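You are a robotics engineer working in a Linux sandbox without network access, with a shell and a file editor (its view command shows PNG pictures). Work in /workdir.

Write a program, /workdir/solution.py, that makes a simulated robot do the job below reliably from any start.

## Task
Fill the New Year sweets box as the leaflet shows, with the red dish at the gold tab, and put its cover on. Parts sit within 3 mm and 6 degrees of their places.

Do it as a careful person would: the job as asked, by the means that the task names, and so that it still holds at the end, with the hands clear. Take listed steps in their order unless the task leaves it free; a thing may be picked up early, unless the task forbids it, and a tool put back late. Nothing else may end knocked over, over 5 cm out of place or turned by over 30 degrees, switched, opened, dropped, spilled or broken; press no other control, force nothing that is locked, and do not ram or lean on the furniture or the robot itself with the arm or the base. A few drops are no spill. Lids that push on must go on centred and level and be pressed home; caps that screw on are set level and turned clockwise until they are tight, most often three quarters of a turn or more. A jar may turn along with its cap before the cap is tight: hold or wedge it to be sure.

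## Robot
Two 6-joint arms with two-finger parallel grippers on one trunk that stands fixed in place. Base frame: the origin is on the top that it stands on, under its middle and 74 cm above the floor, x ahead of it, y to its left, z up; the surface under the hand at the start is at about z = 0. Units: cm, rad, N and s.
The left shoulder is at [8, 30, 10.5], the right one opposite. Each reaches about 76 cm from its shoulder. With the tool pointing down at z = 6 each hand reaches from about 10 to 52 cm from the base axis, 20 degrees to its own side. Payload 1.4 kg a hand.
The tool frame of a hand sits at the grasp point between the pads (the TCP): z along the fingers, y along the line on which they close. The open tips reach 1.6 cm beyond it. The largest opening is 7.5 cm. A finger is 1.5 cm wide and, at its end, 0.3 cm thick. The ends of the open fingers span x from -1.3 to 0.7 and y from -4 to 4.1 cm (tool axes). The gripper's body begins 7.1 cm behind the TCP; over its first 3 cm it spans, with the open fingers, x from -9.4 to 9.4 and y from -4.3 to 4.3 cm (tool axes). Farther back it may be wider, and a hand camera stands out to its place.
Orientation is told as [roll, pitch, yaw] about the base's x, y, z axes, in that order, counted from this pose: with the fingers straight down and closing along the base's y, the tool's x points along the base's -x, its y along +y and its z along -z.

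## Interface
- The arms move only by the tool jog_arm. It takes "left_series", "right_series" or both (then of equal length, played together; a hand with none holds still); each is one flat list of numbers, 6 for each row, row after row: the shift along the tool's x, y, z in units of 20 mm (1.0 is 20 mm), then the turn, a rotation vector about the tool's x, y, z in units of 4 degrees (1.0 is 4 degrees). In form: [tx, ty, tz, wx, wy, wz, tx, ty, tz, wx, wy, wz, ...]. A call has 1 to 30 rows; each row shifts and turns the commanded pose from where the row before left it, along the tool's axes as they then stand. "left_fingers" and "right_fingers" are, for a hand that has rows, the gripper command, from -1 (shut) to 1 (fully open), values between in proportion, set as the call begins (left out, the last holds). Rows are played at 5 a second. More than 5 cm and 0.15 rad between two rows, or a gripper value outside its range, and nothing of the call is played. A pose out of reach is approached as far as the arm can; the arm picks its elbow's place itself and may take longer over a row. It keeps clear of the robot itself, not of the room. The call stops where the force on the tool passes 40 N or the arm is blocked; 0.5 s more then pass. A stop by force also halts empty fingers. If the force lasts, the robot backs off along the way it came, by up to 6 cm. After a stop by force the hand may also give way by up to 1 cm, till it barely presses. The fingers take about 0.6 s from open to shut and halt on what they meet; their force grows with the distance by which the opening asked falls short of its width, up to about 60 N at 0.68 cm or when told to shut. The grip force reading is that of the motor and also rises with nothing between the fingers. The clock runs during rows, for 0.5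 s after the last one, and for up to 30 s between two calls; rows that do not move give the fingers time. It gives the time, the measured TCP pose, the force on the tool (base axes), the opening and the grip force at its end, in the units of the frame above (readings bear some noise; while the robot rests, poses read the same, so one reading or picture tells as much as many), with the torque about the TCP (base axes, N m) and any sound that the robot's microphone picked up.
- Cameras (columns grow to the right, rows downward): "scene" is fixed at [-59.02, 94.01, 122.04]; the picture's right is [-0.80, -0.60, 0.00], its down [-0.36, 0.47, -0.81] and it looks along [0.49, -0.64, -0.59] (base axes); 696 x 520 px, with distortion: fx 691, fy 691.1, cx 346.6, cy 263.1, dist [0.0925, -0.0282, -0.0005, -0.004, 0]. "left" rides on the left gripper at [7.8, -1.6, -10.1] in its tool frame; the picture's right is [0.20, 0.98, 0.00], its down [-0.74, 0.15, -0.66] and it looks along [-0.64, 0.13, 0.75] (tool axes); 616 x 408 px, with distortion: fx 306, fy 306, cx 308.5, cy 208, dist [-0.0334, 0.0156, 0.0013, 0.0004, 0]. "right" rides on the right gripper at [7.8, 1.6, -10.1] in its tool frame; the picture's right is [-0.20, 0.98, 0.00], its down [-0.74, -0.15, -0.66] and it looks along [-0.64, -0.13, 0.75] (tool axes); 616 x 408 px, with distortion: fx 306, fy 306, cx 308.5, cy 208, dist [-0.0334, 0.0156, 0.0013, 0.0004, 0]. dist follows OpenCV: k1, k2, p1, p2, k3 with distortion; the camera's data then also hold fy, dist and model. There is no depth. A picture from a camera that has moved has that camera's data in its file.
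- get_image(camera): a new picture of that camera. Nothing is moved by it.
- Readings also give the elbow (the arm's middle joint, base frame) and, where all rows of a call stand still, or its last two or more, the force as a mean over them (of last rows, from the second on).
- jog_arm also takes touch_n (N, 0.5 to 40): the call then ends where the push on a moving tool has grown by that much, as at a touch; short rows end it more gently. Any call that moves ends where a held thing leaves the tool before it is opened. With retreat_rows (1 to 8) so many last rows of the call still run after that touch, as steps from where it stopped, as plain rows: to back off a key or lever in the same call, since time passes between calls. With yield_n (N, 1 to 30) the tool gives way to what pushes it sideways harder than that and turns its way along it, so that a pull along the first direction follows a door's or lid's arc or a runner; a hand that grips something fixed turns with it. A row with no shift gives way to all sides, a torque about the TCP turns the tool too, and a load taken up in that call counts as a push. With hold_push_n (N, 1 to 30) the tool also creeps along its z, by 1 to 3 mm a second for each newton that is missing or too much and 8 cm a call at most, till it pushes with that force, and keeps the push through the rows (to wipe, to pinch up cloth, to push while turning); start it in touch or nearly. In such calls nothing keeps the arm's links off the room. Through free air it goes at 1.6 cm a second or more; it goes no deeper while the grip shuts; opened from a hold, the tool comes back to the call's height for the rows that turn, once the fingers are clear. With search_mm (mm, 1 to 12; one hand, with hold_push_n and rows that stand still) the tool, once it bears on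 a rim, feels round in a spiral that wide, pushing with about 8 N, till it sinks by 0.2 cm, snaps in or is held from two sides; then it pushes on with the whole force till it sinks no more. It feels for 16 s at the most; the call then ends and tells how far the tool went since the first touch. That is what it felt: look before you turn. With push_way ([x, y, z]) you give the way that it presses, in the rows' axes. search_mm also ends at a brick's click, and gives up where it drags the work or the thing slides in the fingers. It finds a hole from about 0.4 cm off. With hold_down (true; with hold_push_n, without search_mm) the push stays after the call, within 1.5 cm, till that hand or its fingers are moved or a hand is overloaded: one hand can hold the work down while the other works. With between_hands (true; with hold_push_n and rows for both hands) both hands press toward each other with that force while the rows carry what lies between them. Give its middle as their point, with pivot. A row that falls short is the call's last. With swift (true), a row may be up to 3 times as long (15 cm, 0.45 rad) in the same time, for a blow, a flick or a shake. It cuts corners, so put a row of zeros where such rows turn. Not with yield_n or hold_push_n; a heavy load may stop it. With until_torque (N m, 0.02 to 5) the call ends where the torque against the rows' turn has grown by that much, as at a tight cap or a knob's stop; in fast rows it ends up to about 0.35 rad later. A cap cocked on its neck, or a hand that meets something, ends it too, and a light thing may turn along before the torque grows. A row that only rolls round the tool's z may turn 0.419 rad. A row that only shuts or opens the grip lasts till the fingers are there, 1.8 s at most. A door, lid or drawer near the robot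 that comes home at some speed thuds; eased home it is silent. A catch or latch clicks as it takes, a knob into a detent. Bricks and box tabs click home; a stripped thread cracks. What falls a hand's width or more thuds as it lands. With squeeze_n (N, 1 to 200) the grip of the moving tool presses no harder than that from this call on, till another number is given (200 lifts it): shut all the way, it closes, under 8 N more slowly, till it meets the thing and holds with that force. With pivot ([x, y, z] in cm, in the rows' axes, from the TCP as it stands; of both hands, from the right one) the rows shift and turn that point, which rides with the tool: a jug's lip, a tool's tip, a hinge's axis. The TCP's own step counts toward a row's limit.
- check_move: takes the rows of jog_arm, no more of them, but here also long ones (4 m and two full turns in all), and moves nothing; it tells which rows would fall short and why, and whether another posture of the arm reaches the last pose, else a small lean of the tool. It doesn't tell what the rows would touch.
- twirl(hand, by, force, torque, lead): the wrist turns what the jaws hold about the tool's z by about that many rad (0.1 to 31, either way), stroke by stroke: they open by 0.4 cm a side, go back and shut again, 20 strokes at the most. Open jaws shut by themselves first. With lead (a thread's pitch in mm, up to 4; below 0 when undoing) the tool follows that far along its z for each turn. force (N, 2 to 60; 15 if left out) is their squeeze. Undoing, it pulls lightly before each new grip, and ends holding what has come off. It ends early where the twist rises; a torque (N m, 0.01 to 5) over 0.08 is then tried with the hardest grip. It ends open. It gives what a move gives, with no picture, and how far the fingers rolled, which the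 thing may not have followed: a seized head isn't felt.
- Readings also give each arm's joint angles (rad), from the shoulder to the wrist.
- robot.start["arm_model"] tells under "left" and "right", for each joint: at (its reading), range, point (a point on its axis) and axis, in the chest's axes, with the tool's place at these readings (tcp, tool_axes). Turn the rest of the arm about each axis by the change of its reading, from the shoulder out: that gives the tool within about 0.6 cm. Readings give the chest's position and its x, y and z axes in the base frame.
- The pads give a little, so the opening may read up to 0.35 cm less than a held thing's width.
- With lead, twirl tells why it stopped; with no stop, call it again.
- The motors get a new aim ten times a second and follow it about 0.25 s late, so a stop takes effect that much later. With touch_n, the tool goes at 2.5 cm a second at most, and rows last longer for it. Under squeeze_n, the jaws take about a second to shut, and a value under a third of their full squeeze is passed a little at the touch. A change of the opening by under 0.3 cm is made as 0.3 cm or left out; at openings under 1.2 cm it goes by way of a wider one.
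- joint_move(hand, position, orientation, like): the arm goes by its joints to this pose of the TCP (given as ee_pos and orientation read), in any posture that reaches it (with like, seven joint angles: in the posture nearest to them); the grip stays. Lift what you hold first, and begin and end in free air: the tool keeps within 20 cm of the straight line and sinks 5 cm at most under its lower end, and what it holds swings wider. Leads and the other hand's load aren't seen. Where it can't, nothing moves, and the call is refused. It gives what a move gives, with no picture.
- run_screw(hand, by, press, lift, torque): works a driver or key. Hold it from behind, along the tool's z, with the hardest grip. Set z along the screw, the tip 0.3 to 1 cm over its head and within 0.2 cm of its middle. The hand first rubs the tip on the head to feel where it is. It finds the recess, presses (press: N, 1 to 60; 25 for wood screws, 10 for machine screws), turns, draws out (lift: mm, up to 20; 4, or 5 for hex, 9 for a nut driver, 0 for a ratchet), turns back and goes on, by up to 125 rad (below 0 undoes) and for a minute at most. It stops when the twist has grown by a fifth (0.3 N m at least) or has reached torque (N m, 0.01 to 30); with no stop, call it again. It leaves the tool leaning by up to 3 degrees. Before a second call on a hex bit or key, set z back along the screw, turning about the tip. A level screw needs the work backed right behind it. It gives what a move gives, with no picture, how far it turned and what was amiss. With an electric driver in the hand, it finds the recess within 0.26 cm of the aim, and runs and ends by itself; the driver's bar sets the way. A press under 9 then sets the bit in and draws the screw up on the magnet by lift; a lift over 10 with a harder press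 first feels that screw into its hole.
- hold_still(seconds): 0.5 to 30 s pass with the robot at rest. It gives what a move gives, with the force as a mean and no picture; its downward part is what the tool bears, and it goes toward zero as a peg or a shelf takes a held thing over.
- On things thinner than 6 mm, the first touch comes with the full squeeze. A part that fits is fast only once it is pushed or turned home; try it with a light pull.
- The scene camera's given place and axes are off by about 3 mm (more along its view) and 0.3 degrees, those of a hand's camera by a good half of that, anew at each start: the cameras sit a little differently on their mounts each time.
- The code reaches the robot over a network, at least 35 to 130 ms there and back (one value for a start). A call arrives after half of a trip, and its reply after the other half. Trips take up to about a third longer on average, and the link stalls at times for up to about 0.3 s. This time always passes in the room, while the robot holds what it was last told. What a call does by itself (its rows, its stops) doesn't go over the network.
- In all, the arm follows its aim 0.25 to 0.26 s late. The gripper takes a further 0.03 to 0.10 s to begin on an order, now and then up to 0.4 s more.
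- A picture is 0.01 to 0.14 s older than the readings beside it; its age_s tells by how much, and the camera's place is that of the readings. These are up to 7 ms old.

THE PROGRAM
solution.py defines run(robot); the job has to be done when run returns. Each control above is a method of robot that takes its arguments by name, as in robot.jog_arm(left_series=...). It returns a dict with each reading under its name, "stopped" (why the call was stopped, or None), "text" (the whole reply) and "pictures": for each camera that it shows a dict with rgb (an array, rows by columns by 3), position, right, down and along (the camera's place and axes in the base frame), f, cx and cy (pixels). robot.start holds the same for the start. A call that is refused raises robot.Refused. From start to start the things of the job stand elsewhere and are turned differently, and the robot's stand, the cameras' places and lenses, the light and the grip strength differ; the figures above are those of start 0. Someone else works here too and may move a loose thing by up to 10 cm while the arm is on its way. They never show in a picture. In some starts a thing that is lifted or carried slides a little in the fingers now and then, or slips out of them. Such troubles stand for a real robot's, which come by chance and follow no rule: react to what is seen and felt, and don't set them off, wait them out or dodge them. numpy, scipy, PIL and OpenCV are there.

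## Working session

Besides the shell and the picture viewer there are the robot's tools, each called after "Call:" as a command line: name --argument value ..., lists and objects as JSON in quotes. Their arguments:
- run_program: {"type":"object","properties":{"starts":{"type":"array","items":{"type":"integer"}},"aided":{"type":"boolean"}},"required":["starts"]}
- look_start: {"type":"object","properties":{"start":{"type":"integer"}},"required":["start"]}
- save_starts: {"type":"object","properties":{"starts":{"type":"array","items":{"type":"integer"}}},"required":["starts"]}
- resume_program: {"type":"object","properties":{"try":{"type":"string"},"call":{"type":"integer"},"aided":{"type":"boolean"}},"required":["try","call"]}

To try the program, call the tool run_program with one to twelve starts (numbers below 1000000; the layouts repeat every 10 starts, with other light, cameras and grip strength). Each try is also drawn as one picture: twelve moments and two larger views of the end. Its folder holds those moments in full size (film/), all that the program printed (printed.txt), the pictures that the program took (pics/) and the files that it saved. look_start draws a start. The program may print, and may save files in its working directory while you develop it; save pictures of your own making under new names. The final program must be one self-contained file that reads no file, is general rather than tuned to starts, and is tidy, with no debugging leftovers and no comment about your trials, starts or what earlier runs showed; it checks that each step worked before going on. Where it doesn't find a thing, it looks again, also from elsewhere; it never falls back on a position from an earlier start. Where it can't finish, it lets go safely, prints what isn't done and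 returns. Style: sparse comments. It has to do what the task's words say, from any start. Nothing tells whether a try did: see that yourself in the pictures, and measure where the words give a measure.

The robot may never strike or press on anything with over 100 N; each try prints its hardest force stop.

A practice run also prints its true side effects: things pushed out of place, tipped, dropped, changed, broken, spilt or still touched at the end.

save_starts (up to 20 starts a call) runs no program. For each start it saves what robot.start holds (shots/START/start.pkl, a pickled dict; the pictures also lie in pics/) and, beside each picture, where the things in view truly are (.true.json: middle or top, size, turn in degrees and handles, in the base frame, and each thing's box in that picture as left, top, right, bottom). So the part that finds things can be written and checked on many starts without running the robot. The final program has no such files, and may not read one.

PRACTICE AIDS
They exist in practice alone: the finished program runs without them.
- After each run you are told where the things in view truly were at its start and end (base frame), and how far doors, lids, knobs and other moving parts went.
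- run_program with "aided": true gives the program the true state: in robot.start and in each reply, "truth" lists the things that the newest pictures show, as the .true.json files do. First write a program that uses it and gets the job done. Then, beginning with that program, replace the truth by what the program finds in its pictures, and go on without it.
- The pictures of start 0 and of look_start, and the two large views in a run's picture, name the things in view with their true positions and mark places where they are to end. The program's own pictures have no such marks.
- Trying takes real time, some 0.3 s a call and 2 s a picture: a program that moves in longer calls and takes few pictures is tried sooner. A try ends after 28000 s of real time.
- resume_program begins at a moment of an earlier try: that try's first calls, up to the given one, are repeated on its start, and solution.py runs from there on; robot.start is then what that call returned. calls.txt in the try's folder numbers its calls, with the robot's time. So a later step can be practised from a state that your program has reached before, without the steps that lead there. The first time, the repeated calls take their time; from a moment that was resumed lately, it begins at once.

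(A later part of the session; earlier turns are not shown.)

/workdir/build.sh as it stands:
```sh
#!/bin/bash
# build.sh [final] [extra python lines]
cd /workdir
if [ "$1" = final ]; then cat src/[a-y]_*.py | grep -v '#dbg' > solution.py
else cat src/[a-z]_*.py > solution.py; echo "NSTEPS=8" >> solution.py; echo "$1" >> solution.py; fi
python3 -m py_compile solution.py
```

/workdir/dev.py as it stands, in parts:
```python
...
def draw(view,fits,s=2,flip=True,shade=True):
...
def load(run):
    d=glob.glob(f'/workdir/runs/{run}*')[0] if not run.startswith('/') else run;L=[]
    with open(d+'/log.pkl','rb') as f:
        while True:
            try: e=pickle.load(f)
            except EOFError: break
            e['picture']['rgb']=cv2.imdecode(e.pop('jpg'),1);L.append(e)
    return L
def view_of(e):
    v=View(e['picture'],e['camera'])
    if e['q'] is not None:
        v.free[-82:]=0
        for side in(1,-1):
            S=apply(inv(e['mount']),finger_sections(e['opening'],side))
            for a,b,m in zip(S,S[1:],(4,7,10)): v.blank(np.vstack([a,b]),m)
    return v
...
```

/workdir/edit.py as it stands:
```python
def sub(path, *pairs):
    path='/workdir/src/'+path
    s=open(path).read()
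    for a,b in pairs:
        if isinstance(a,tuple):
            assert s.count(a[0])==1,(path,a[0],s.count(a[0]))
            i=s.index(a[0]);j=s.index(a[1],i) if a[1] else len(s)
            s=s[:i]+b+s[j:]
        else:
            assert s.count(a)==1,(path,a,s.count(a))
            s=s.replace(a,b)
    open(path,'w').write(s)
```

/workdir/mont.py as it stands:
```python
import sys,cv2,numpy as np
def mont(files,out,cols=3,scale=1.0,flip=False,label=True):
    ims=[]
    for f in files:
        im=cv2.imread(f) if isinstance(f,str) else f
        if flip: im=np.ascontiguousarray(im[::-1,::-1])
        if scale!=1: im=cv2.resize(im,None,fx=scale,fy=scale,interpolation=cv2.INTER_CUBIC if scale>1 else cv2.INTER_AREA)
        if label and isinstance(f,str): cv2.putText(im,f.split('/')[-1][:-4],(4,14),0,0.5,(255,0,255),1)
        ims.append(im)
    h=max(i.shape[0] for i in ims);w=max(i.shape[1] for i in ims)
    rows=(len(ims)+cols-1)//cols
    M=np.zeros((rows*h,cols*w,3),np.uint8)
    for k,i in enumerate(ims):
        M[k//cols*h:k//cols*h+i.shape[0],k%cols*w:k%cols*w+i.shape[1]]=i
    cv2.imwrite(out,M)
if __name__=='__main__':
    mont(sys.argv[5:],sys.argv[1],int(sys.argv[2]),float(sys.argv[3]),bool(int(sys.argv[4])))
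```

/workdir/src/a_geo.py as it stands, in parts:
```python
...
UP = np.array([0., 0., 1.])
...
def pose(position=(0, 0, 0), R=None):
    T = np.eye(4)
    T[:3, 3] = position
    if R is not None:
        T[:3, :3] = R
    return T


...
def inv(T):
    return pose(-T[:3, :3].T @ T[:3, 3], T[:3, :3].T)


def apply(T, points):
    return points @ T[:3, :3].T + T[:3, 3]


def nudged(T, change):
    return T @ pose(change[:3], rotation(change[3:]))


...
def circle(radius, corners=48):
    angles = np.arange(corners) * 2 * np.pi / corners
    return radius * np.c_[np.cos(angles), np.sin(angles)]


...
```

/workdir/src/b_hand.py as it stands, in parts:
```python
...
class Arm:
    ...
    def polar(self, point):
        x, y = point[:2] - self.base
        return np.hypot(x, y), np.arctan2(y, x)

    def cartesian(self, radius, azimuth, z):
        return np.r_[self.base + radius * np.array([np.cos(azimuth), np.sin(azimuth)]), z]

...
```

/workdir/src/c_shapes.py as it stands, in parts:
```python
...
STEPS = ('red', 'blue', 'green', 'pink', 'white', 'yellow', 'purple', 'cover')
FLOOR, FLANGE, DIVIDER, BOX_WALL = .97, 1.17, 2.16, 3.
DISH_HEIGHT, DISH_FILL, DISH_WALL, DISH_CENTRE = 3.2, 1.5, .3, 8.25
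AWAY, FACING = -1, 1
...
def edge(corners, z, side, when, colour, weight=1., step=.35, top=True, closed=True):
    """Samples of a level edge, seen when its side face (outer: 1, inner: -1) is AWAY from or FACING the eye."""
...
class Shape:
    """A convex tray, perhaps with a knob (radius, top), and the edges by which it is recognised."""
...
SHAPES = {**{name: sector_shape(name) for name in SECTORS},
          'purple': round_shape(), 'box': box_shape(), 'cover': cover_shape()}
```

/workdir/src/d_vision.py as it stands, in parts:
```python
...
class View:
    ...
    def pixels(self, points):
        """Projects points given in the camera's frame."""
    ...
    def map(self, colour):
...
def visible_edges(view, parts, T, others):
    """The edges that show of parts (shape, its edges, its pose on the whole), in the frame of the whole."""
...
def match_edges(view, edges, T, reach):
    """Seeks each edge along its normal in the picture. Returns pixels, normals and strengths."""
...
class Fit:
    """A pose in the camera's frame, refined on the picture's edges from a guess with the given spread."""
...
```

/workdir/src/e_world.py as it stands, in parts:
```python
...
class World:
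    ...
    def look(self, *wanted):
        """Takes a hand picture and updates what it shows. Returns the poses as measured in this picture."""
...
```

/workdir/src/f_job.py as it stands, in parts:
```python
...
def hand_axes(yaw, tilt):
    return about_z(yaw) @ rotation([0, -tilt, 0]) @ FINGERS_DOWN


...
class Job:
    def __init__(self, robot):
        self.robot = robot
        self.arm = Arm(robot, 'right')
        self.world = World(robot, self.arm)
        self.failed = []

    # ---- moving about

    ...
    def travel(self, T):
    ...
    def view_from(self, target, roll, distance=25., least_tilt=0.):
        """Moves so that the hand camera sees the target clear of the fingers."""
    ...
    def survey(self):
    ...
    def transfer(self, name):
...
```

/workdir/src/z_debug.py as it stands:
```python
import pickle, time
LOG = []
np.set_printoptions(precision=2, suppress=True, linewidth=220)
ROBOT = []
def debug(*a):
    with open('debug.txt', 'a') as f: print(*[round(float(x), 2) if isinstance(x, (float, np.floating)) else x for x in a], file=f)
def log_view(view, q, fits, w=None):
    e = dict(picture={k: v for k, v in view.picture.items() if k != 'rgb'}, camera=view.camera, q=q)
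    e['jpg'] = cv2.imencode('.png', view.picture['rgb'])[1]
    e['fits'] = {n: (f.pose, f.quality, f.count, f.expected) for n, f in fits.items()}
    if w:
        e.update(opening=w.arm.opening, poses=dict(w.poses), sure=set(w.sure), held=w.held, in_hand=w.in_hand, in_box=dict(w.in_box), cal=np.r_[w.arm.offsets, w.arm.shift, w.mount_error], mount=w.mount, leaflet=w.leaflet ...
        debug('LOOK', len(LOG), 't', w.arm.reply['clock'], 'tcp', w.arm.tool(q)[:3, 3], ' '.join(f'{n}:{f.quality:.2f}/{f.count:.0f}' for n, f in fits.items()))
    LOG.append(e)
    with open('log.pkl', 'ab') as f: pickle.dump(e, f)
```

View /workdir/runs/012_start1/film.png

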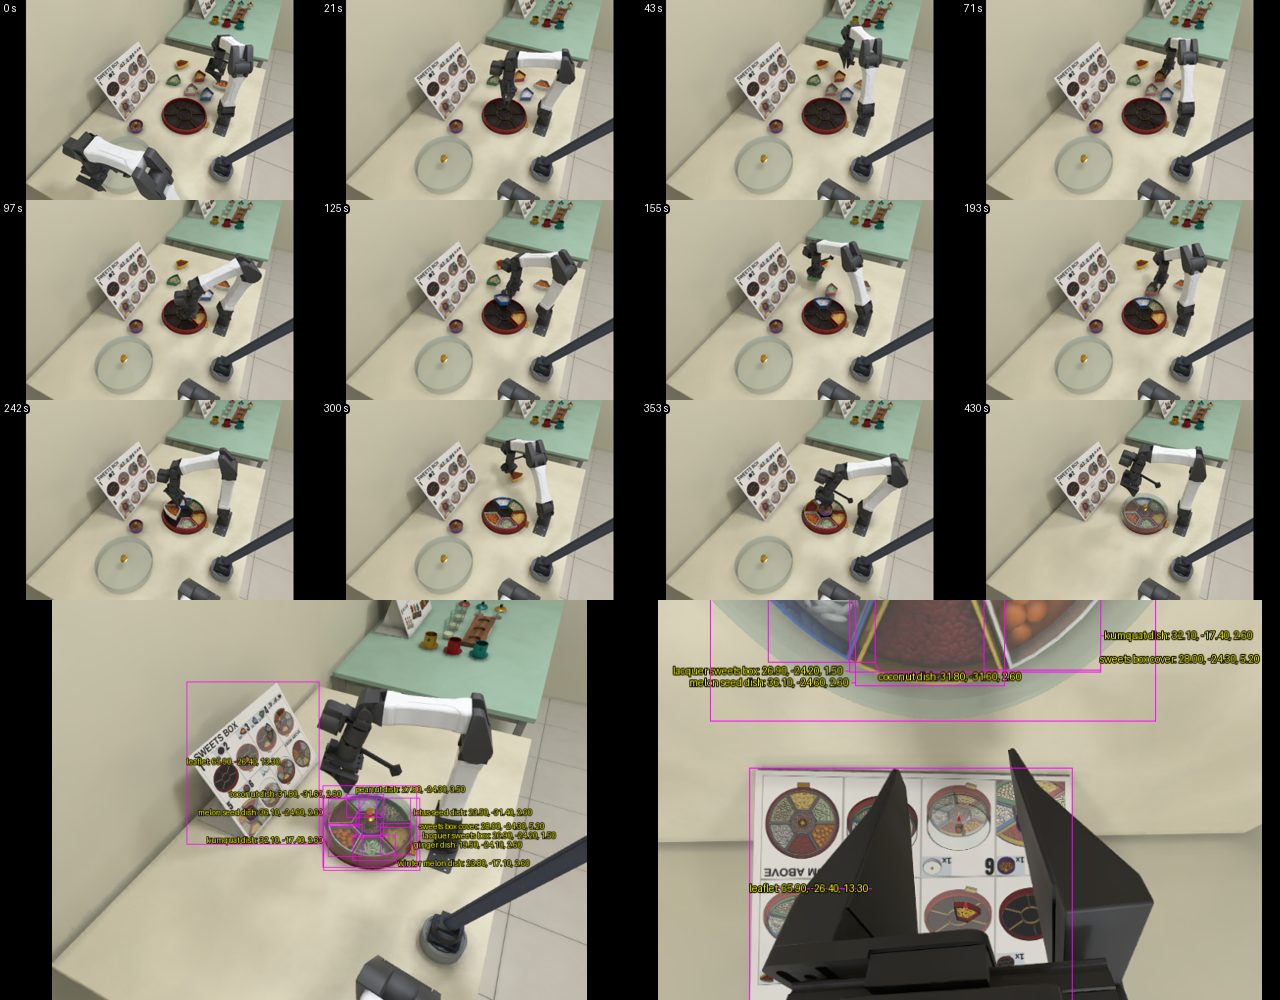

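```bash
cd /workdir && grep -A70 "plan cover" runs/012_start1/debug.txt | tail -56; N=$(grep LOOK runs/012_start1/debug.txt | tail -1 | cut -d' ' -f2); python3 show.py 012_start1 $((N-8)) $((N-7)) $((N-2)) $N
```

```text
  follow cover ['0.56/61', '0.56/62', '0.52/55']
LOOK 71 t 392.0 tcp [ 26.56 -23.03  14.26] cover:0.56/61 box:0.66/304
  arrive [-11.2   -3.13  -8.52] [ 7.34  9.8   9.82 34.29  4.14  6.18]
  arrive [-4.57 -0.76 -4.33] [ 9.44  6.24 16.89 44.42  5.56  6.49]
  arrive [-0.37  0.17  0.31] [11.22  9.18 13.02 49.22  6.97  7.03]
  follow cover ['0.55/60', '0.53/58', '0.54/59']
LOOK 72 t 396.4 tcp [ 27.44 -23.01  12.73] cover:0.55/60 box:0.63/312
insert 4.8 0 [-0.8  -0.27 36.25] [ 0.22 -0.09  0.  ] 2.53
  lower 0.66 [-1.7  -0.74 -0.71] [0.4, 0.4, -2.1] 2.53
  lower 0.0 [-0.37 -0.45  0.89] [0.6, -0.1, -1.8] 2.53
  follow cover ['0.46/40', '0.46/40', '0.46/42']
LOOK 73 t 399.1 tcp [ 27.46 -23.03  11.49] cover:0.46/42 box:0.63/334
insert 3.5 0 [ 0.61  1.06 23.63] [ 0.28 -0.26  0.  ] 2.53
  lower 0.9 [-0.33  0.1  -0.76] [0.5, 0.7, -3.1] 2.53
  lower 0.0 [-1.52 -0.13 -1.32] [0.3, -0.2, -2.7] 2.53
  follow cover ['0.61/45', '0.61/45', '0.62/46']
  sought box ['0.53/319', '0.54/320']
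LOOK 74 t 401.7 tcp [ 27.15 -23.06   9.52] cover:0.62/46 box:0.54/320
insert 1.75 0 [-2.52 -2.61  4.35] [-0.15  0.22  0.  ] 2.53
  arrive [-2.08 -0.3  -2.52] [11.96  7.44 18.58 55.1   8.21 10.29]
  arrive [-1.98 -0.61 -2.52] [11.37 10.93 19.61 60.    8.47 12.28]
  arrive [-1.78 -0.74 -1.81] [ 4.62 10.75 21.85 60.    0.23 10.93]
  follow cover ['0.63/46', '0.62/45', '0.59/44']
  sought box ['0.54/322', '0.54/324']
LOOK 75 t 406.5 tcp [ 27.26 -23.09   9.42] cover:0.63/46 box:0.54/324
insert 1.75 1 [-2.6  -1.92  3.4 ] [-0.1   0.55 -0.  ] 2.53
  arrive [-1.82  0.41 -1.23] [10.23 13.94 19.95 60.    4.78 13.33]
  arrive [-1.72  0.3  -0.62] [14.7  15.1  18.01 60.    8.   14.4 ]
  arrive [-2.02 -0.02 -1.11] [15.59 11.96 20.36 60.    7.19 14.59]
  follow cover ['0.62/46', '0.65/48', '0.65/48']
  sought box ['0.54/322', '0.54/324']
LOOK 76 t 411.3 tcp [ 27.24 -23.08   9.5 ] cover:0.65/48 box:0.54/324
insert 1.75 2 [-2.25 -1.86  4.43] [-0.25  0.22 -0.  ] 2.53
  arrive [-1.96 -0.44  0.43] [13.15  7.2  19.35 60.    3.67 14.44]
  arrive [-1.67 -0.33 -1.19] [12.25  8.17 19.11 60.    1.73 12.94]
  arrive [-1.87 -0.01 -0.78] [16.01  8.42 17.97 60.    5.31 14.44]
  follow cover ['0.67/49']
  sought box ['0.54/323', '0.55/326']
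LOOK 77 t 416.3 tcp [ 27.25 -23.08   9.54] cover:0.67/49 box:0.55/326
insert 1.75 3 [-2.01 -2.02  4.86] [-0.5  0.2 -0. ] 2.53
  arrive [-1.51  0.15 -1.05] [19.45 10.29 17.03 60.    7.83 14.8 ]
  arrive [-2.2  -0.78 -0.84] [17.04  4.38 20.12 60.    5.23 13.2 ]
  arrive [-1.3  -0.16 -1.36] [18.32  9.14 18.03 60.    6.66 14.66]
  follow cover ['0.64/47', '0.64/47', '0.62/45']
  sought box ['0.55/323', '0.54/323']
LOOK 78 t 421.0 tcp [ 27.26 -23.08   9.44] cover:0.64/47 box:0.55/323
insert 1.75 4 [-1.89 -1.91  3.98] [-0.56  0.35 -0.  ] 2.53
  lower 0.0 [-1.61 -0.4   2.99] [-2.9, -0.4, 0.8] 2.53
  follow cover ['0.56/41', '0.55/40', '0.62/45']
  sought box ['0.51/309', '0.51/310']
LOOK 79 t 422.9 tcp [ 27.2  -23.12   9.17] cover:0.62/45 box:0.51/310
bottom [-2.06 -1.91  1.7 ] [0.02 0.12 0.  ]
  sought box ['0.50/126', '0.14/16']
  as seated cover 0.66/48 0.75/55
seated? cover [ 2.04  0.24 -0.33] [ 0.01 -0.22 -0.  ]
LOOK 80 t 427.4 tcp [ 28.61 -23.02  14.62] box:0.50/126 cover:0.66/48
```

View /tmp/a.png

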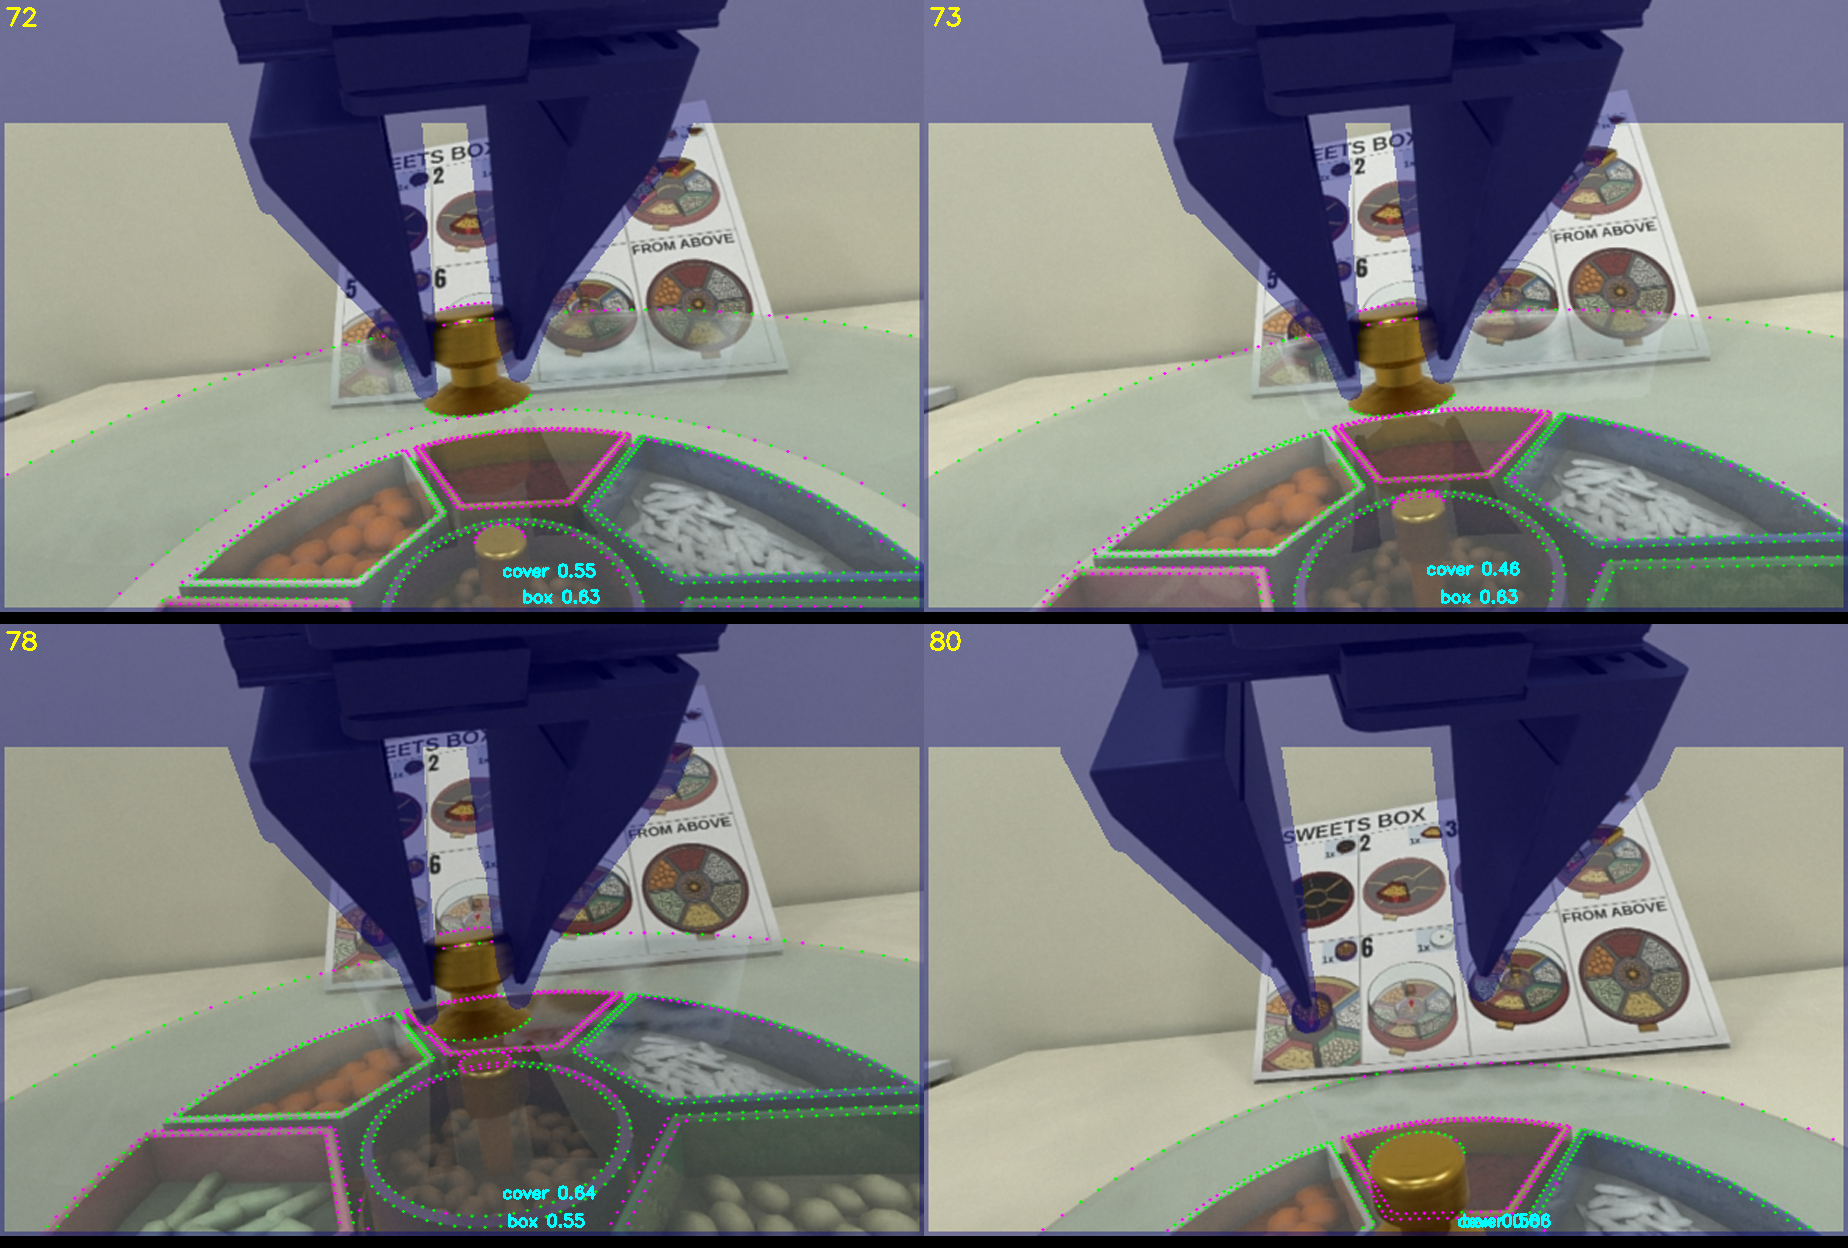

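```bash
cd /workdir && cat ba2.py; grep -h -o '"name": "sweets box cover".\{0,260\}' shots/0/pics/000_scene.true.json; python3 - <<'E'
from dev import *
import json
print([o for o in json.load(open('shots/0/pics/000_scene.true.json')) if 'cover' in o['name']] if isinstance(json.load(open('shots/0/pics/000_scene.true.json')),list) else [o for o in json.load(open('shots/0/pics/000_scene.true.json'))['things'] if 'cover' in o['name']])
ims=[]
for run,ids in(('012_start1',(69,70,72,80)),('012_start3',(72,73,75,79))):
  L=load(run)
  for i in ids:
    e=L[i];v=view_of(e)
    if 'cover' not in e['fits']: continue
    c=v.pixels(apply(e['fits']['cover'][0],np.array([0,0,7.])))
    im=cv2.getRectSubPix(e['picture']['rgb'],(110,110),tuple(map(float,c)))
    ims.append(cv2.resize(im[::-1,::-1,::-1],None,fx=4,fy=4,interpolation=cv2.INTER_CUBIC))
while len(ims)<8: ims.append(ims[0]*0)
cv2.imwrite('/tmp/a.png',np.vstack([np.hstack(ims[:4]),np.hstack(ims[4:])]))
E
```

```text
from dev import *
from scipy.optimize import least_squares
def bundle(obs,make,par,free,rounds=5,prior=None):
    # obs: [view,T,(others)]
    for it in range(rounds):
        sh=make(**par);data=[]
        D=[]
        for f in free:
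            e=make(**{**par,f:par[f]+1e-5}).edges
            D.append((e['point']-sh.edges['point'])/1e-5)
        D=np.array(D);key={p.tobytes()+bytes([w+1]):i for i,(p,w) in enumerate(zip(sh.edges['point'],sh.edges['when']))}
        for o in obs:
            E=visible_edges(o[0],sh,o[1],o[2] if len(o)>2 else ())
            idx=np.array([key[p.tobytes()+bytes([w+1])] for p,w in zip(E['point'],E['when'])])
            data.append((idx,match_edges(o[0],E,o[1],[10,7,4,3,2.5,2][min(it,5)])))
        n=len(free)
        def res(x):
            out=[]
            for i,(o,(idx,(q,nn,g))) in enumerate(zip(obs,data)):
                P=sh.edges['point'][idx]+np.tensordot(x[:n],D[:,idx],1);T=nudged(o[1],x[n+6*i:][:6])
                out.append(((o[0].pixels(apply(T,P))-q)*nn).sum(1)*np.sqrt(g))
                out.append([x[n+6*i+5]*100])
                if prior and prior[i]:
                    Tw=o[0].camera@T;out.append([Tw[2,3]/.05,Tw[0,2]/.003,Tw[1,2]/.003])
            return np.concatenate(out+[x[:n]])
        s=least_squares(res,np.zeros(n+6*len(obs)),loss='cauchy',f_scale=[3,2,1,.7,.5,.5][min(it,5)],max_nfev=15)
        for f,d in zip(free,s.x): par[f]+=float(d)
        for i,o in enumerate(obs): o[1]=nudged(o[1],s.x[n+6*i:][:6])
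        print({k:round(v,3) for k,v in par.items()},'mad',np.median(np.abs(s.fun[s.fun!=0])).round(3))
    return par
if __name__=='__main__':
    *V,P=pickle.load(open('/tmp/views.pkl','rb'));views=[]
    for pic,C,free,f in V:
        v=View(pic,C);v.free=free;views.append(v)
    st,TP=shot(0);obs=[[views[i],inv(views[i].camera)@P['cover']] for i in(22,25,29,30)];prior=[1]*4
    for e in [e for e in pickle.load(open('runs/004_start0/log.pkl','rb')) if e['kind']=='pic'][-4:-1]:
        v=View(e['pic'],camera_pose(e['pic']));M=inv(e['T'])@v.camera;v.free[-70:]=0
        for side in(1,-1):
            S=apply(inv(M),finger_sections(7.5,side))
            for a,b,m in zip(S,S[1:],(6,9,12)): v.blank(np.vstack([a,b]),m)
        f=Fit(v,SHAPES['cover'],inv(v.camera)@search(v,'cover',TP['cover'][:2,3],6)[0][1],reach=2);print(f.quality);obs.append([v,f.pose]);prior.append(0)
    def mk(**p):
        c=lambda r,n:circle(r,n)
        edges=[edge(c(p['R'],120),p['H'],1,AWAY,'glass',step=9),edge(c(p['Rb'],120),0,-1,FACING,'glass',.6,step=9,top=False),edge(c(p['rk'],36),p['hk'],1,AWAY,'gold',step=9),edge(c(p['rb'],36),p['hb'],1,FACING,'gold',step=9)]
        return Shape(circle(13.35),circle(1.,4),5.6,5.6,edges,opaque=False)
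    par=bundle(obs,mk,dict(R=13.35,H=5.6,Rb=13.1,rk=1.25,hk=8.25,rb=1.55,hb=5.7),['H','Rb','rk','hk','rb','hb'],7,prior)
    fits=[Fit(o[0],mk(**par),o[1],reach=.1) for o in obs];print([(round(f.quality,2),(o[0].camera@f.pose)[:3,3]) for f,o in zip(fits,obs)])
    ims=[draw(obs[i][0],[fits[i]]) for i in(0,1,4,5)];mont(ims,'/tmp/a.png',2,.8)
    obs=[[views[i],inv(views[i].camera)@P['purple']] for i in(8,19,20,21,26,27,30)]
    def mk(**p):
        o,i=circle(p['R'],72),circle(p['R']-p['wall'],72);c='purple';h=p['h']
        edges=[edge(o,h,1,AWAY,c,step=9),edge(o,h,1,FACING,c,step=9),edge(i,h,-1,AWAY,c,step=9),edge(i,h,-1,FACING,c,step=9),edge(o,p['foot'],1,FACING,c,top=False,step=9),edge(i,p['fill'],-1,FACING,c,top=False,step=9),edge(circle(p['rk'],20),p['hk'],1,AWAY,'gold',step=9)]
        return Shape(circle(4.,24),circle(3.7,24),h,2.2,edges)
    par=bundle(obs,mk,dict(R=4.,wall=.3,h=3.2,foot=.43,fill=1.5,rk=.7,hk=5.),['wall','h','foot','fill','rk'],7,[1]*7)
    fits=[Fit(o[0],mk(**par),o[1],reach=.1) for o in obs];print([(round(f.quality,2),(o[0].camera@f.pose)[:3,3]) for f,o in zip(fits,obs)])
    ims=[]
    for o,f in zip(obs,fits):
        u,v=(np.array([616,408])-o[0].pixels(apply(f.pose,np.array([0,0,2.]))))*4
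        ims.append(cv2.getRectSubPix(draw(o[0],[f],4),(600,600),(float(u),float(v))))
    mont(ims[1:],'/tmp/b.png',3)
"name": "sweets box cover", "centre": [28.5, 11.9, 4.2], "size": [26.7, 26.7, 8.3], "yaw": -177.0, "tilt": 0, "foot_top_z": [0.0, 8.3], "handles": [[28.5, 11.9, 7.6]], "box": [202, 329, 317, 425]}]}
[{'name': 'sweets box cover', 'centre': [28.5, 11.9, 4.2], 'size': [26.7, 26.7, 8.3], 'yaw': -177.0, 'tilt': 0, 'foot_top_z': [0.0, 8.3], 'handles': [[28.5, 11.9, 7.6]], 'box': [202, 329, 317, 425]}]
```

View /tmp/a.png

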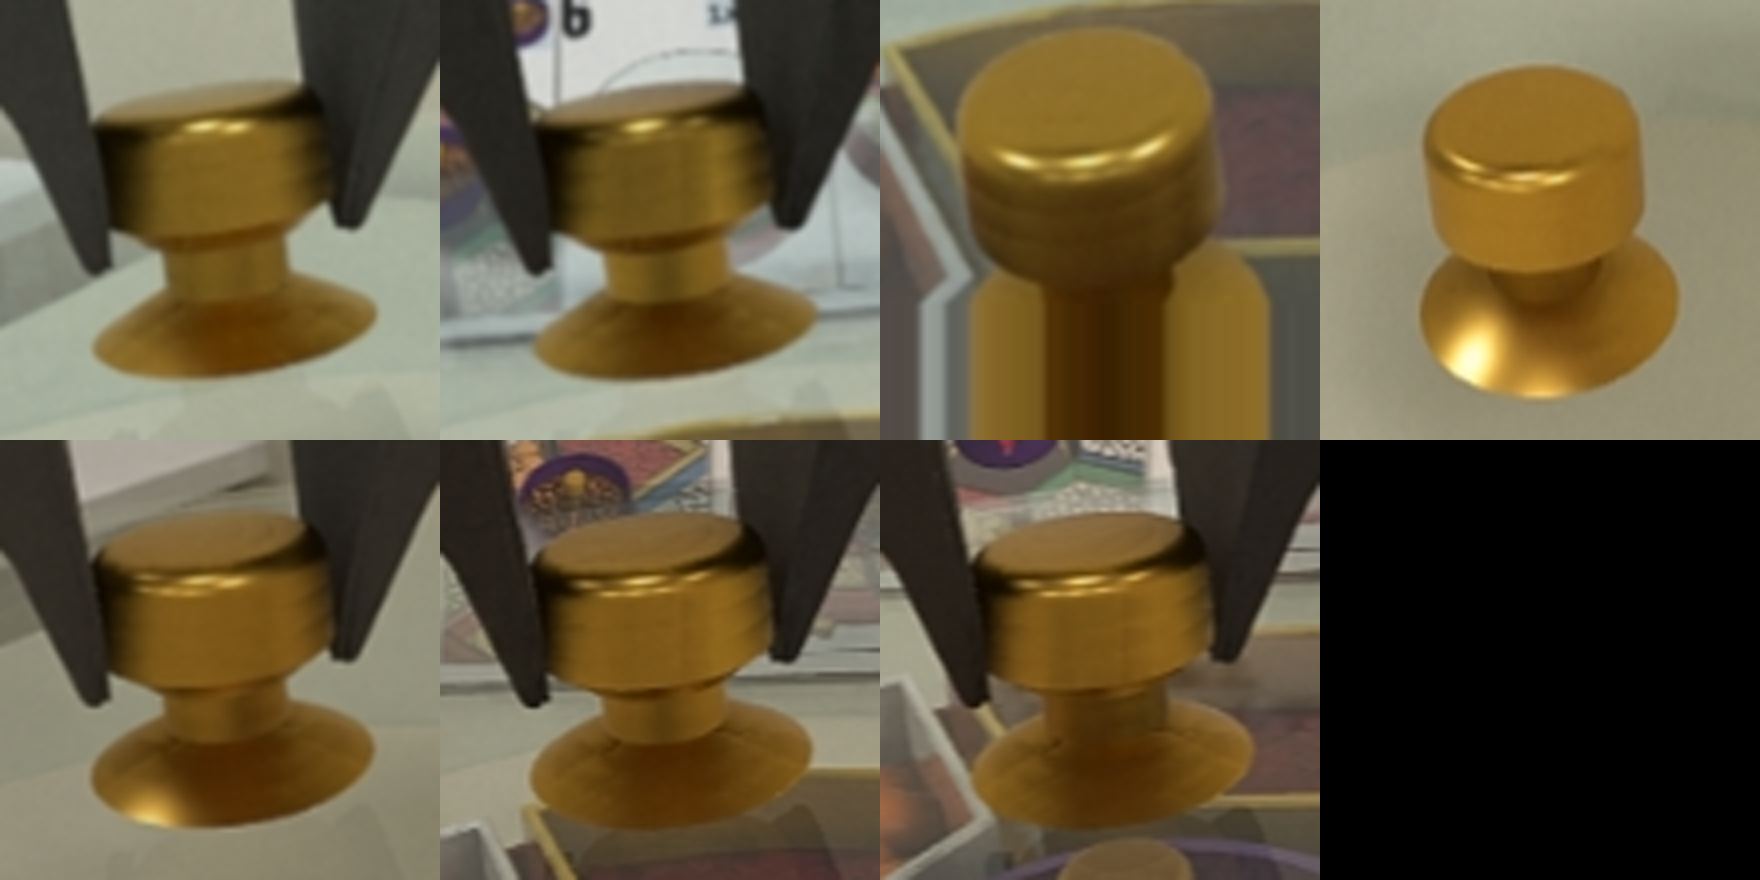

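```bash
cd /workdir && cat > ba3.py <<'E'
from dev import *
from scipy.optimize import least_squares
def mk(**p):
    foot=edge(circle(p['rb'],48),p['hb'],1,FACING,'gold',1.5,step=9);foot['face']=.5*foot['face']+.86*UP
    edges=[edge(circle(p['R'],120),p['H'],1,AWAY,'glass',step=9),edge(circle(p['Rb'],120),p['zb'],-1,FACING,'glass',1,step=9,top=False),edge(circle(p['rk'],36),p['hk'],1,AWAY,'gold',step=9),foot]
    return Shape(circle(13.35),circle(1.,4),5.6,5.6,edges,opaque=False)
obs=[]
for run in sys.argv[1:]:
    L=load(run);nh=0
    for i,e in enumerate(L):
        if 'cover' not in e['fits']: continue
        v=view_of(e);z=None
        if e['held']=='cover':
            nh+=1
            if nh>4: continue
        else: z=FLANGE if 'cover' in e['in_box'] else 0
        others=[(SHAPES[o],inv(v.camera)@T) for o,T in e['poses'].items() if o!='cover' and o in e['sure']]
        obs.append([v,e['fits']['cover'][0],others,z,run,i,e])
par=dict(R=13.35,H=5.56,Rb=13.1,zb=0.,rk=1.24,hk=8.27,rb=1.585,hb=5.87);free=['H','Rb','rk','rb','hb','hk']
for it in range(6):
    sh=mk(**par);data=[]
    D=np.array([(mk(**{**par,f:par[f]+1e-5}).edges['point']-sh.edges['point'])/1e-5 for f in free]);key={p.tobytes():i for i,p in enumerate(sh.edges['point'])}
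    for o in obs:
        E=visible_edges(o[0],[(sh,sh.edges,pose())],o[1],o[2])
        idx=np.array([np.abs(sh.edges['point']-p).sum(1).argmin() for p in E['point']])
        data.append((idx,match_edges(o[0],E,o[1],[6,5,4,3,2.5,2][it])))
    n=len(free)
    def res(x):
        out=[]
        for i,(o,(idx,(q,nn,g))) in enumerate(zip(obs,data)):
            P=sh.edges['point'][idx]+np.tensordot(x[:n],D[:,idx],1);T=nudged(o[1],x[n+6*i:][:6])
            out.append(((o[0].pixels(apply(T,P))-q)*nn).sum(1)*np.sqrt(g));out.append([x[n+6*i+5]*100])
            if o[3] is not None:
                Tw=o[0].camera@T;out.append([(Tw[2,3]-o[3])/.4,Tw[0,2]/.02,Tw[1,2]/.02])
        return np.concatenate(out+[x[:n],[(x[n-1]+par['hk']-8.27)*50]])
    s=least_squares(res,np.zeros(n+6*len(obs)),loss='cauchy',f_scale=[2,1.5,1,.7,.5,.5][it],max_nfev=12)
    for f,d in zip(free,s.x): par[f]+=float(d)
    for i,o in enumerate(obs): o[1]=nudged(o[1],s.x[n+6*i:][:6])
    print({k:round(v,3) for k,v in par.items()},'mad',np.median(np.abs(s.fun[s.fun!=0])).round(3))
sh=mk(**par);ims=[]
for o in obs:
    f=Fit(o[0],[(sh,sh.edges,pose())],o[1],o[2],(.3,.3,.3,.04,.04,.04),.1);e=o[6];T=o[0].camera@f.pose
    print(o[4],o[5],o[3],round(f.quality,2),round(f.count),T[:3,3],np.degrees(T[:2,2]),'tool',(e['mount']@f.pose@pose([0,0,7.6]))[:3,3] if o[3] is None else '','sd',np.sqrt(np.diag(f.covariance))[:3]*10)
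    ims.append(draw(o[0],[f],1.5))
mont([ims[i] for i in(1,2,4,len(ims)-1)],'/tmp/a.png',2)
E
python3 ba3.py 012_start1 012_start3
```

```text
{'R': 13.35, 'H': 5.8, 'Rb': 13.425, 'zb': 0.0, 'rk': 1.261, 'hk': 8.525, 'rb': 1.585, 'hb': 6.057} mad 0.25
{'R': 13.35, 'H': 5.75, 'Rb': 13.395, 'zb': 0.0, 'rk': 1.244, 'hk': 8.497, 'rb': 1.587, 'hb': 6.009} mad 0.219
{'R': 13.35, 'H': 5.785, 'Rb': 13.443, 'zb': 0.0, 'rk': 1.243, 'hk': 8.534, 'rb': 1.587, 'hb': 6.045} mad 0.211
{'R': 13.35, 'H': 5.793, 'Rb': 13.46, 'zb': 0.0, 'rk': 1.243, 'hk': 8.544, 'rb': 1.589, 'hb': 6.052} mad 0.194
{'R': 13.35, 'H': 5.828, 'Rb': 13.505, 'zb': 0.0, 'rk': 1.243, 'hk': 8.571, 'rb': 1.592, 'hb': 6.074} mad 0.188
{'R': 13.35, 'H': 5.823, 'Rb': 13.502, 'zb': 0.0, 'rk': 1.239, 'hk': 8.57, 'rb': 1.592, 'hb': 6.071} mad 0.181
012_start1 8 0 0.6 110 [41.08 18.54 -0.13] [ 0.13 -1.4 ] tool  sd [0.54 0.43 0.28]
012_start1 68 0 0.68 126 [41.26 19.05 -0.04] [ 0.03 -1.21] tool  sd [0.42 0.61 0.47]
012_start1 70 None 0.51 80 [40.55 17.44  5.6 ] [1.86 1.33] tool [ 0.11 -0.06  0.81] sd [1.14 1.3  0.63]
012_start1 71 None 0.6 94 [ 26.43 -23.09   6.08] [2.75 0.72] tool [ 0.19 -0.04  0.61] sd [0.93 1.08 0.48]
012_start1 72 None 0.55 86 [ 27.71 -22.94   4.58] [-0.24 -0.28] tool [ 0.19 -0.04  0.57] sd [0.83 1.15 0.51]
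012_start1 73 None 0.53 60 [ 27.75 -22.93   3.35] [-0.26 -0.43] tool [ 0.17 -0.03  0.58] sd [1.19 1.42 0.58]
012_start1 80 1.17 0.77 66 [ 27.42 -23.02   0.72] [ 0.2  -0.13] tool  sd [1.28 0.72 0.56]
012_start3 13 0 0.6 106 [35.93 12.34  0.08] [ 0.13 -0.88] tool  sd [0.2  0.55 0.68]
012_start3 72 0 0.75 143 [35.84 12.31  0.05] [ 0.11 -1.17] tool  sd [0.78 0.21 0.65]
012_start3 73 None 0.59 94 [35.11 11.03  6.2 ] [1.82 1.05] tool [0.23 0.01 0.77] sd [0.91 0.41 0.48]
012_start3 74 None 0.66 104 [ 29.18 -22.31   6.27] [2.54 0.93] tool [0.25 0.02 0.71] sd [0.87 0.36 0.39]
012_start3 75 None 0.67 106 [ 30.29 -22.27   4.42] [-0.79 -0.7 ] tool [0.24 0.02 0.71] sd [0.78 0.39 0.38]
012_start3 76 None 0.54 76 [ 30.05 -22.35   3.51] [-0.09 -0.69] tool [0.25 0.01 0.7 ] sd [1.17 0.64 0.43]
012_start3 83 1.17 0.83 116 [ 30.15 -22.22   0.68] [ 0.04 -0.11] tool  sd [0.94 0.51 1.05]
```

View /tmp/a.png

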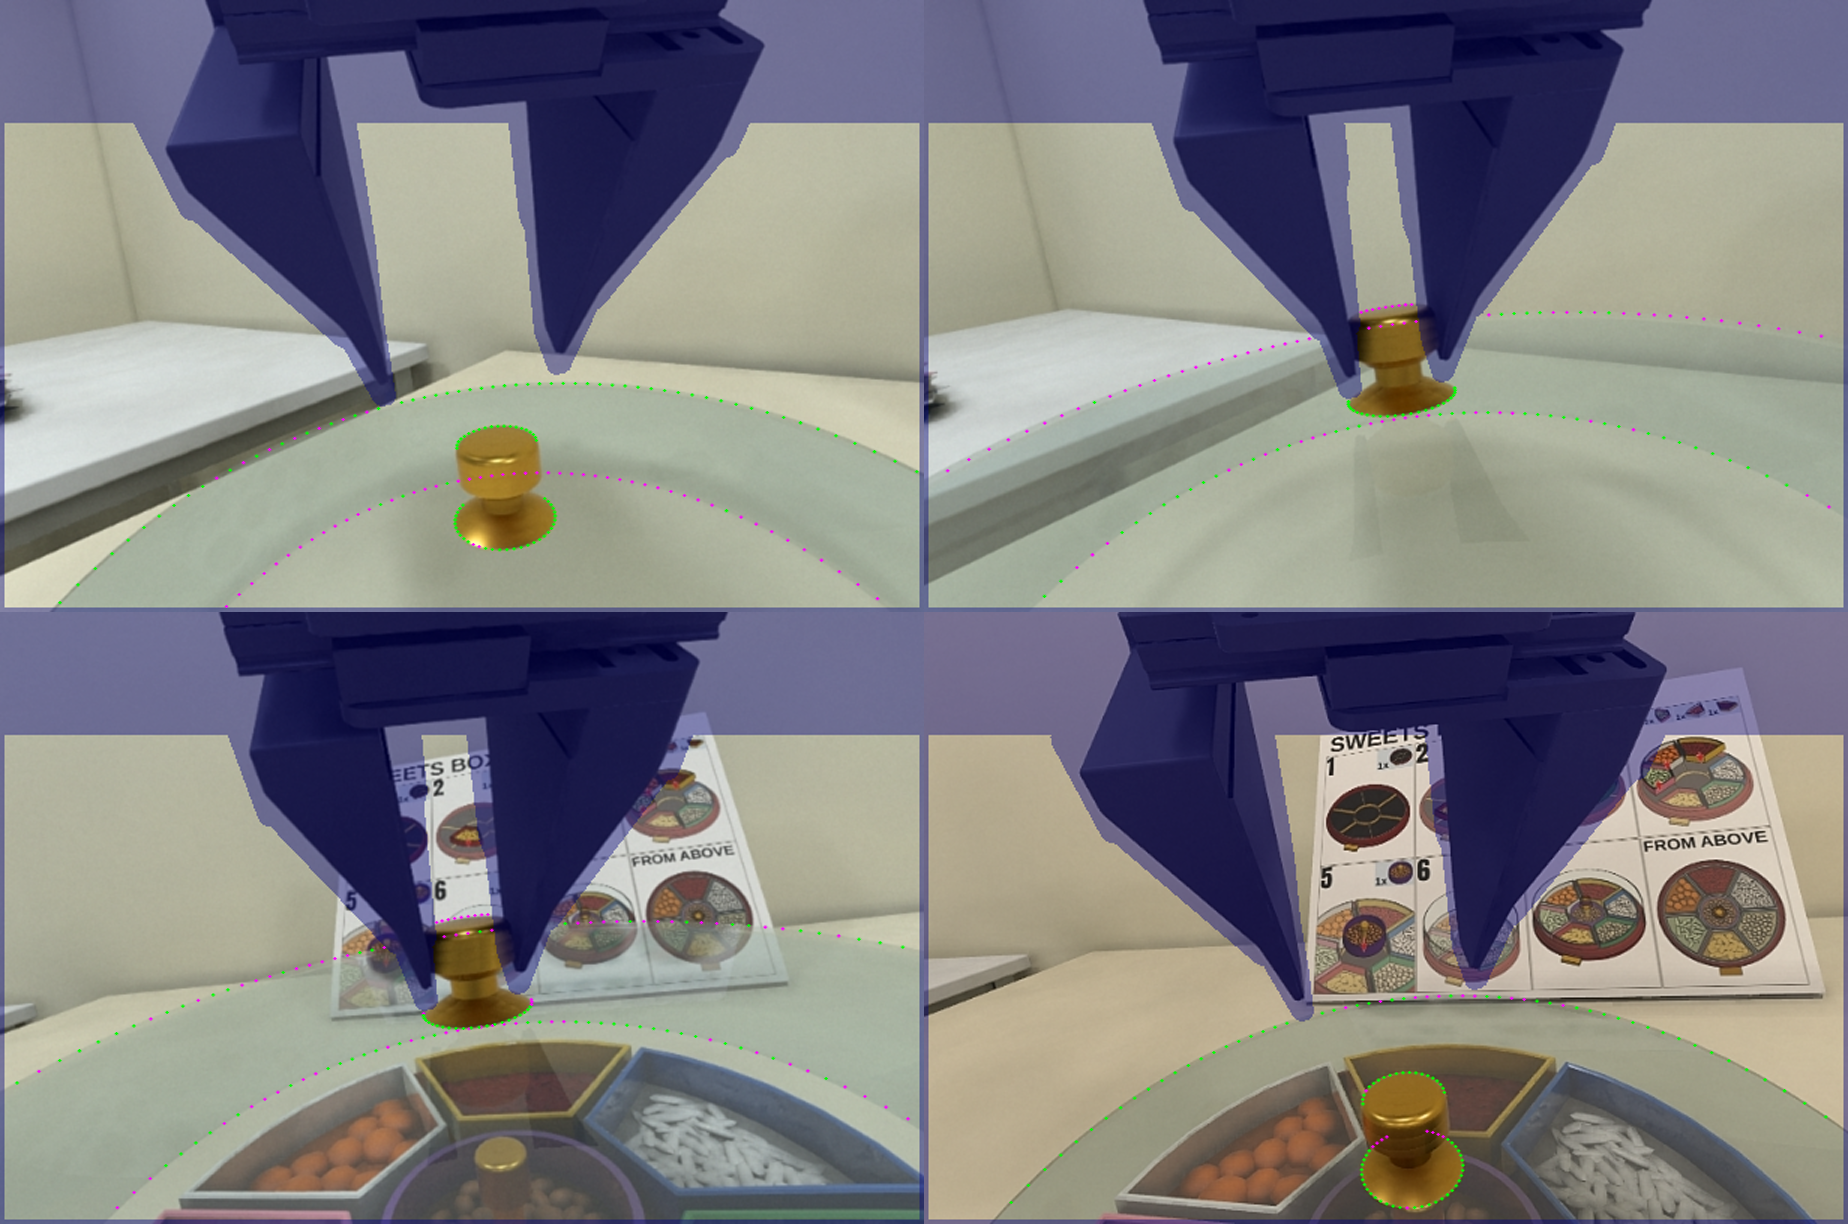

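```bash
cd /workdir && cat >> src/z_debug.py <<'E'
import sys, types
def _register():
    m = types.ModuleType(__name__); m.__dict__.update(globals()); sys.modules[__name__] = m
def save_state(job, tag):
    _register()
    robot = job.robot
    job.robot = job.arm.robot = job.world.robot = None
    pickle.dump(job, open(f'state_{tag}.pkl', 'wb'))
    job.robot = job.arm.robot = job.world.robot = robot
    debug('STATE', tag, 'clock', job.arm.reply['clock'], 'pictures', job.world.pictures)
def load_state(robot, path):
    _register()
    job = pickle.load(open(path, 'rb'))
    job.robot = job.arm.robot = job.world.robot = robot
    return job
E
python3 - <<'E'
from edit import sub
sub('f_job.py',("        self.failed = []\n        for attempt","        self.failed = []\n        save_state(self, name)  #dbg\n        for attempt"))
sub('c_shapes.py',("FLOOR, FLANGE, DIVIDER, BOX_WALL = .97, 1.17, 2.16, 3.","FLOOR, FLANGE, DIVIDER, BOX_WALL = .97, 1.17, 2.16, 3."))
E
cat > /tmp/exp.py <<'E'
_run = run
def run(robot):
    _run(robot)
E
cat > /tmp/extra.py <<'E'
def run(robot):
    job = Job(robot)
    job.survey()
    for name in STEPS: job.transfer(name)
    save_state(job, 'end')
    c = job.world.poses['box'][:3, 3]
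    for d, roll, far, tilt in (([0,0,0],0,30,0),([0,0,0],1.5,30,0),([0,0,0],-1.5,30,0),([0,0,0],1.95,34,0),([0,0,0],-1.95,34,0),([5,0,0],0,26,.45),([0,0,0],.8,32,.3),([0,0,0],-.8,32,.3),([-6,0,0],0,32,0)):
        if job.view_from(c + d, roll, far, tilt): job.world.look('box', 'cover')
    az = job.arm.polar(c)[1]
    for r, daz, roll, z, tilt in ((30,0,0,13,.6),(26,0,0,16,.7),(24,-.45,1.5,11,0),(24,.45,-1.5,11,0),(34,0,1.9,11,0),(34,0,-1.9,11,0)):
        T = pose(job.arm.cartesian(r, az + daz, z), hand_axes(az + daz + roll, tilt))
        if job.travel(T): job.world.look('box', 'cover')
E
./build.sh "$(cat /tmp/extra.py)"
```

```text
(no output)
```

Call:
run_program --starts '[5]'

```text
start 5: the program ran to its end; ended at 494 s after 377 calls; force stops 0; side effects: none; picture: runs/013_start5/film.png
truly, at the start (base frame, cm): lacquer sweets box middle [29.1, -25.0, 1.5], turned -86.0 degrees; ginger dish middle [29.8, -63.4, 1.6], turned -84.0 degrees; lotus seed dish middle [42.2, -48.6, 1.6], turned -86.0 degrees; coconut dish middle [20.0, -47.0, 1.6], turned -87.0 degrees; melon seed dish middle [47.3, -72.9, 1.6], turned 23.0 degrees; kumquat dish middle [15.4, -62.9, 1.6], turned -131.0 degrees; winter melon dish middle [30.2, -47.2, 1.6], turned -92.0 degrees; peanut dish middle [50.0, -18.0, 2.5], turned -92.0 degrees; sweets box cover middle [36.3, 12.1, 4.2], turned -67.0 degrees
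truly, at the end (base frame, cm): lacquer sweets box middle [22.2, -16.2, 1.5], turned -53.0 degrees; ginger dish middle [16.4, -20.8, 2.6], turned 127.0 degrees; lotus seed dish middle [23.9, -23.8, 2.6], turned -174.0 degrees; coconut dish middle [30.4, -18.9, 2.6], turned -112.0 degrees; melon seed dish middle [29.4, -10.8, 2.6], turned -53.0 degrees; kumquat dish middle [21.9, -7.6, 2.6], turned 7.0 degrees; winter melon dish middle [15.3, -12.5, 2.6], turned 68.0 degrees; peanut dish middle [22.8, -15.8, 3.5], turned -64.0 degrees; sweets box cover middle [23.1, -15.6, 5.2], turned -80.0 degrees; leaflet middle [65.7, -27.8, 13.3], turned -90.0 degrees
```

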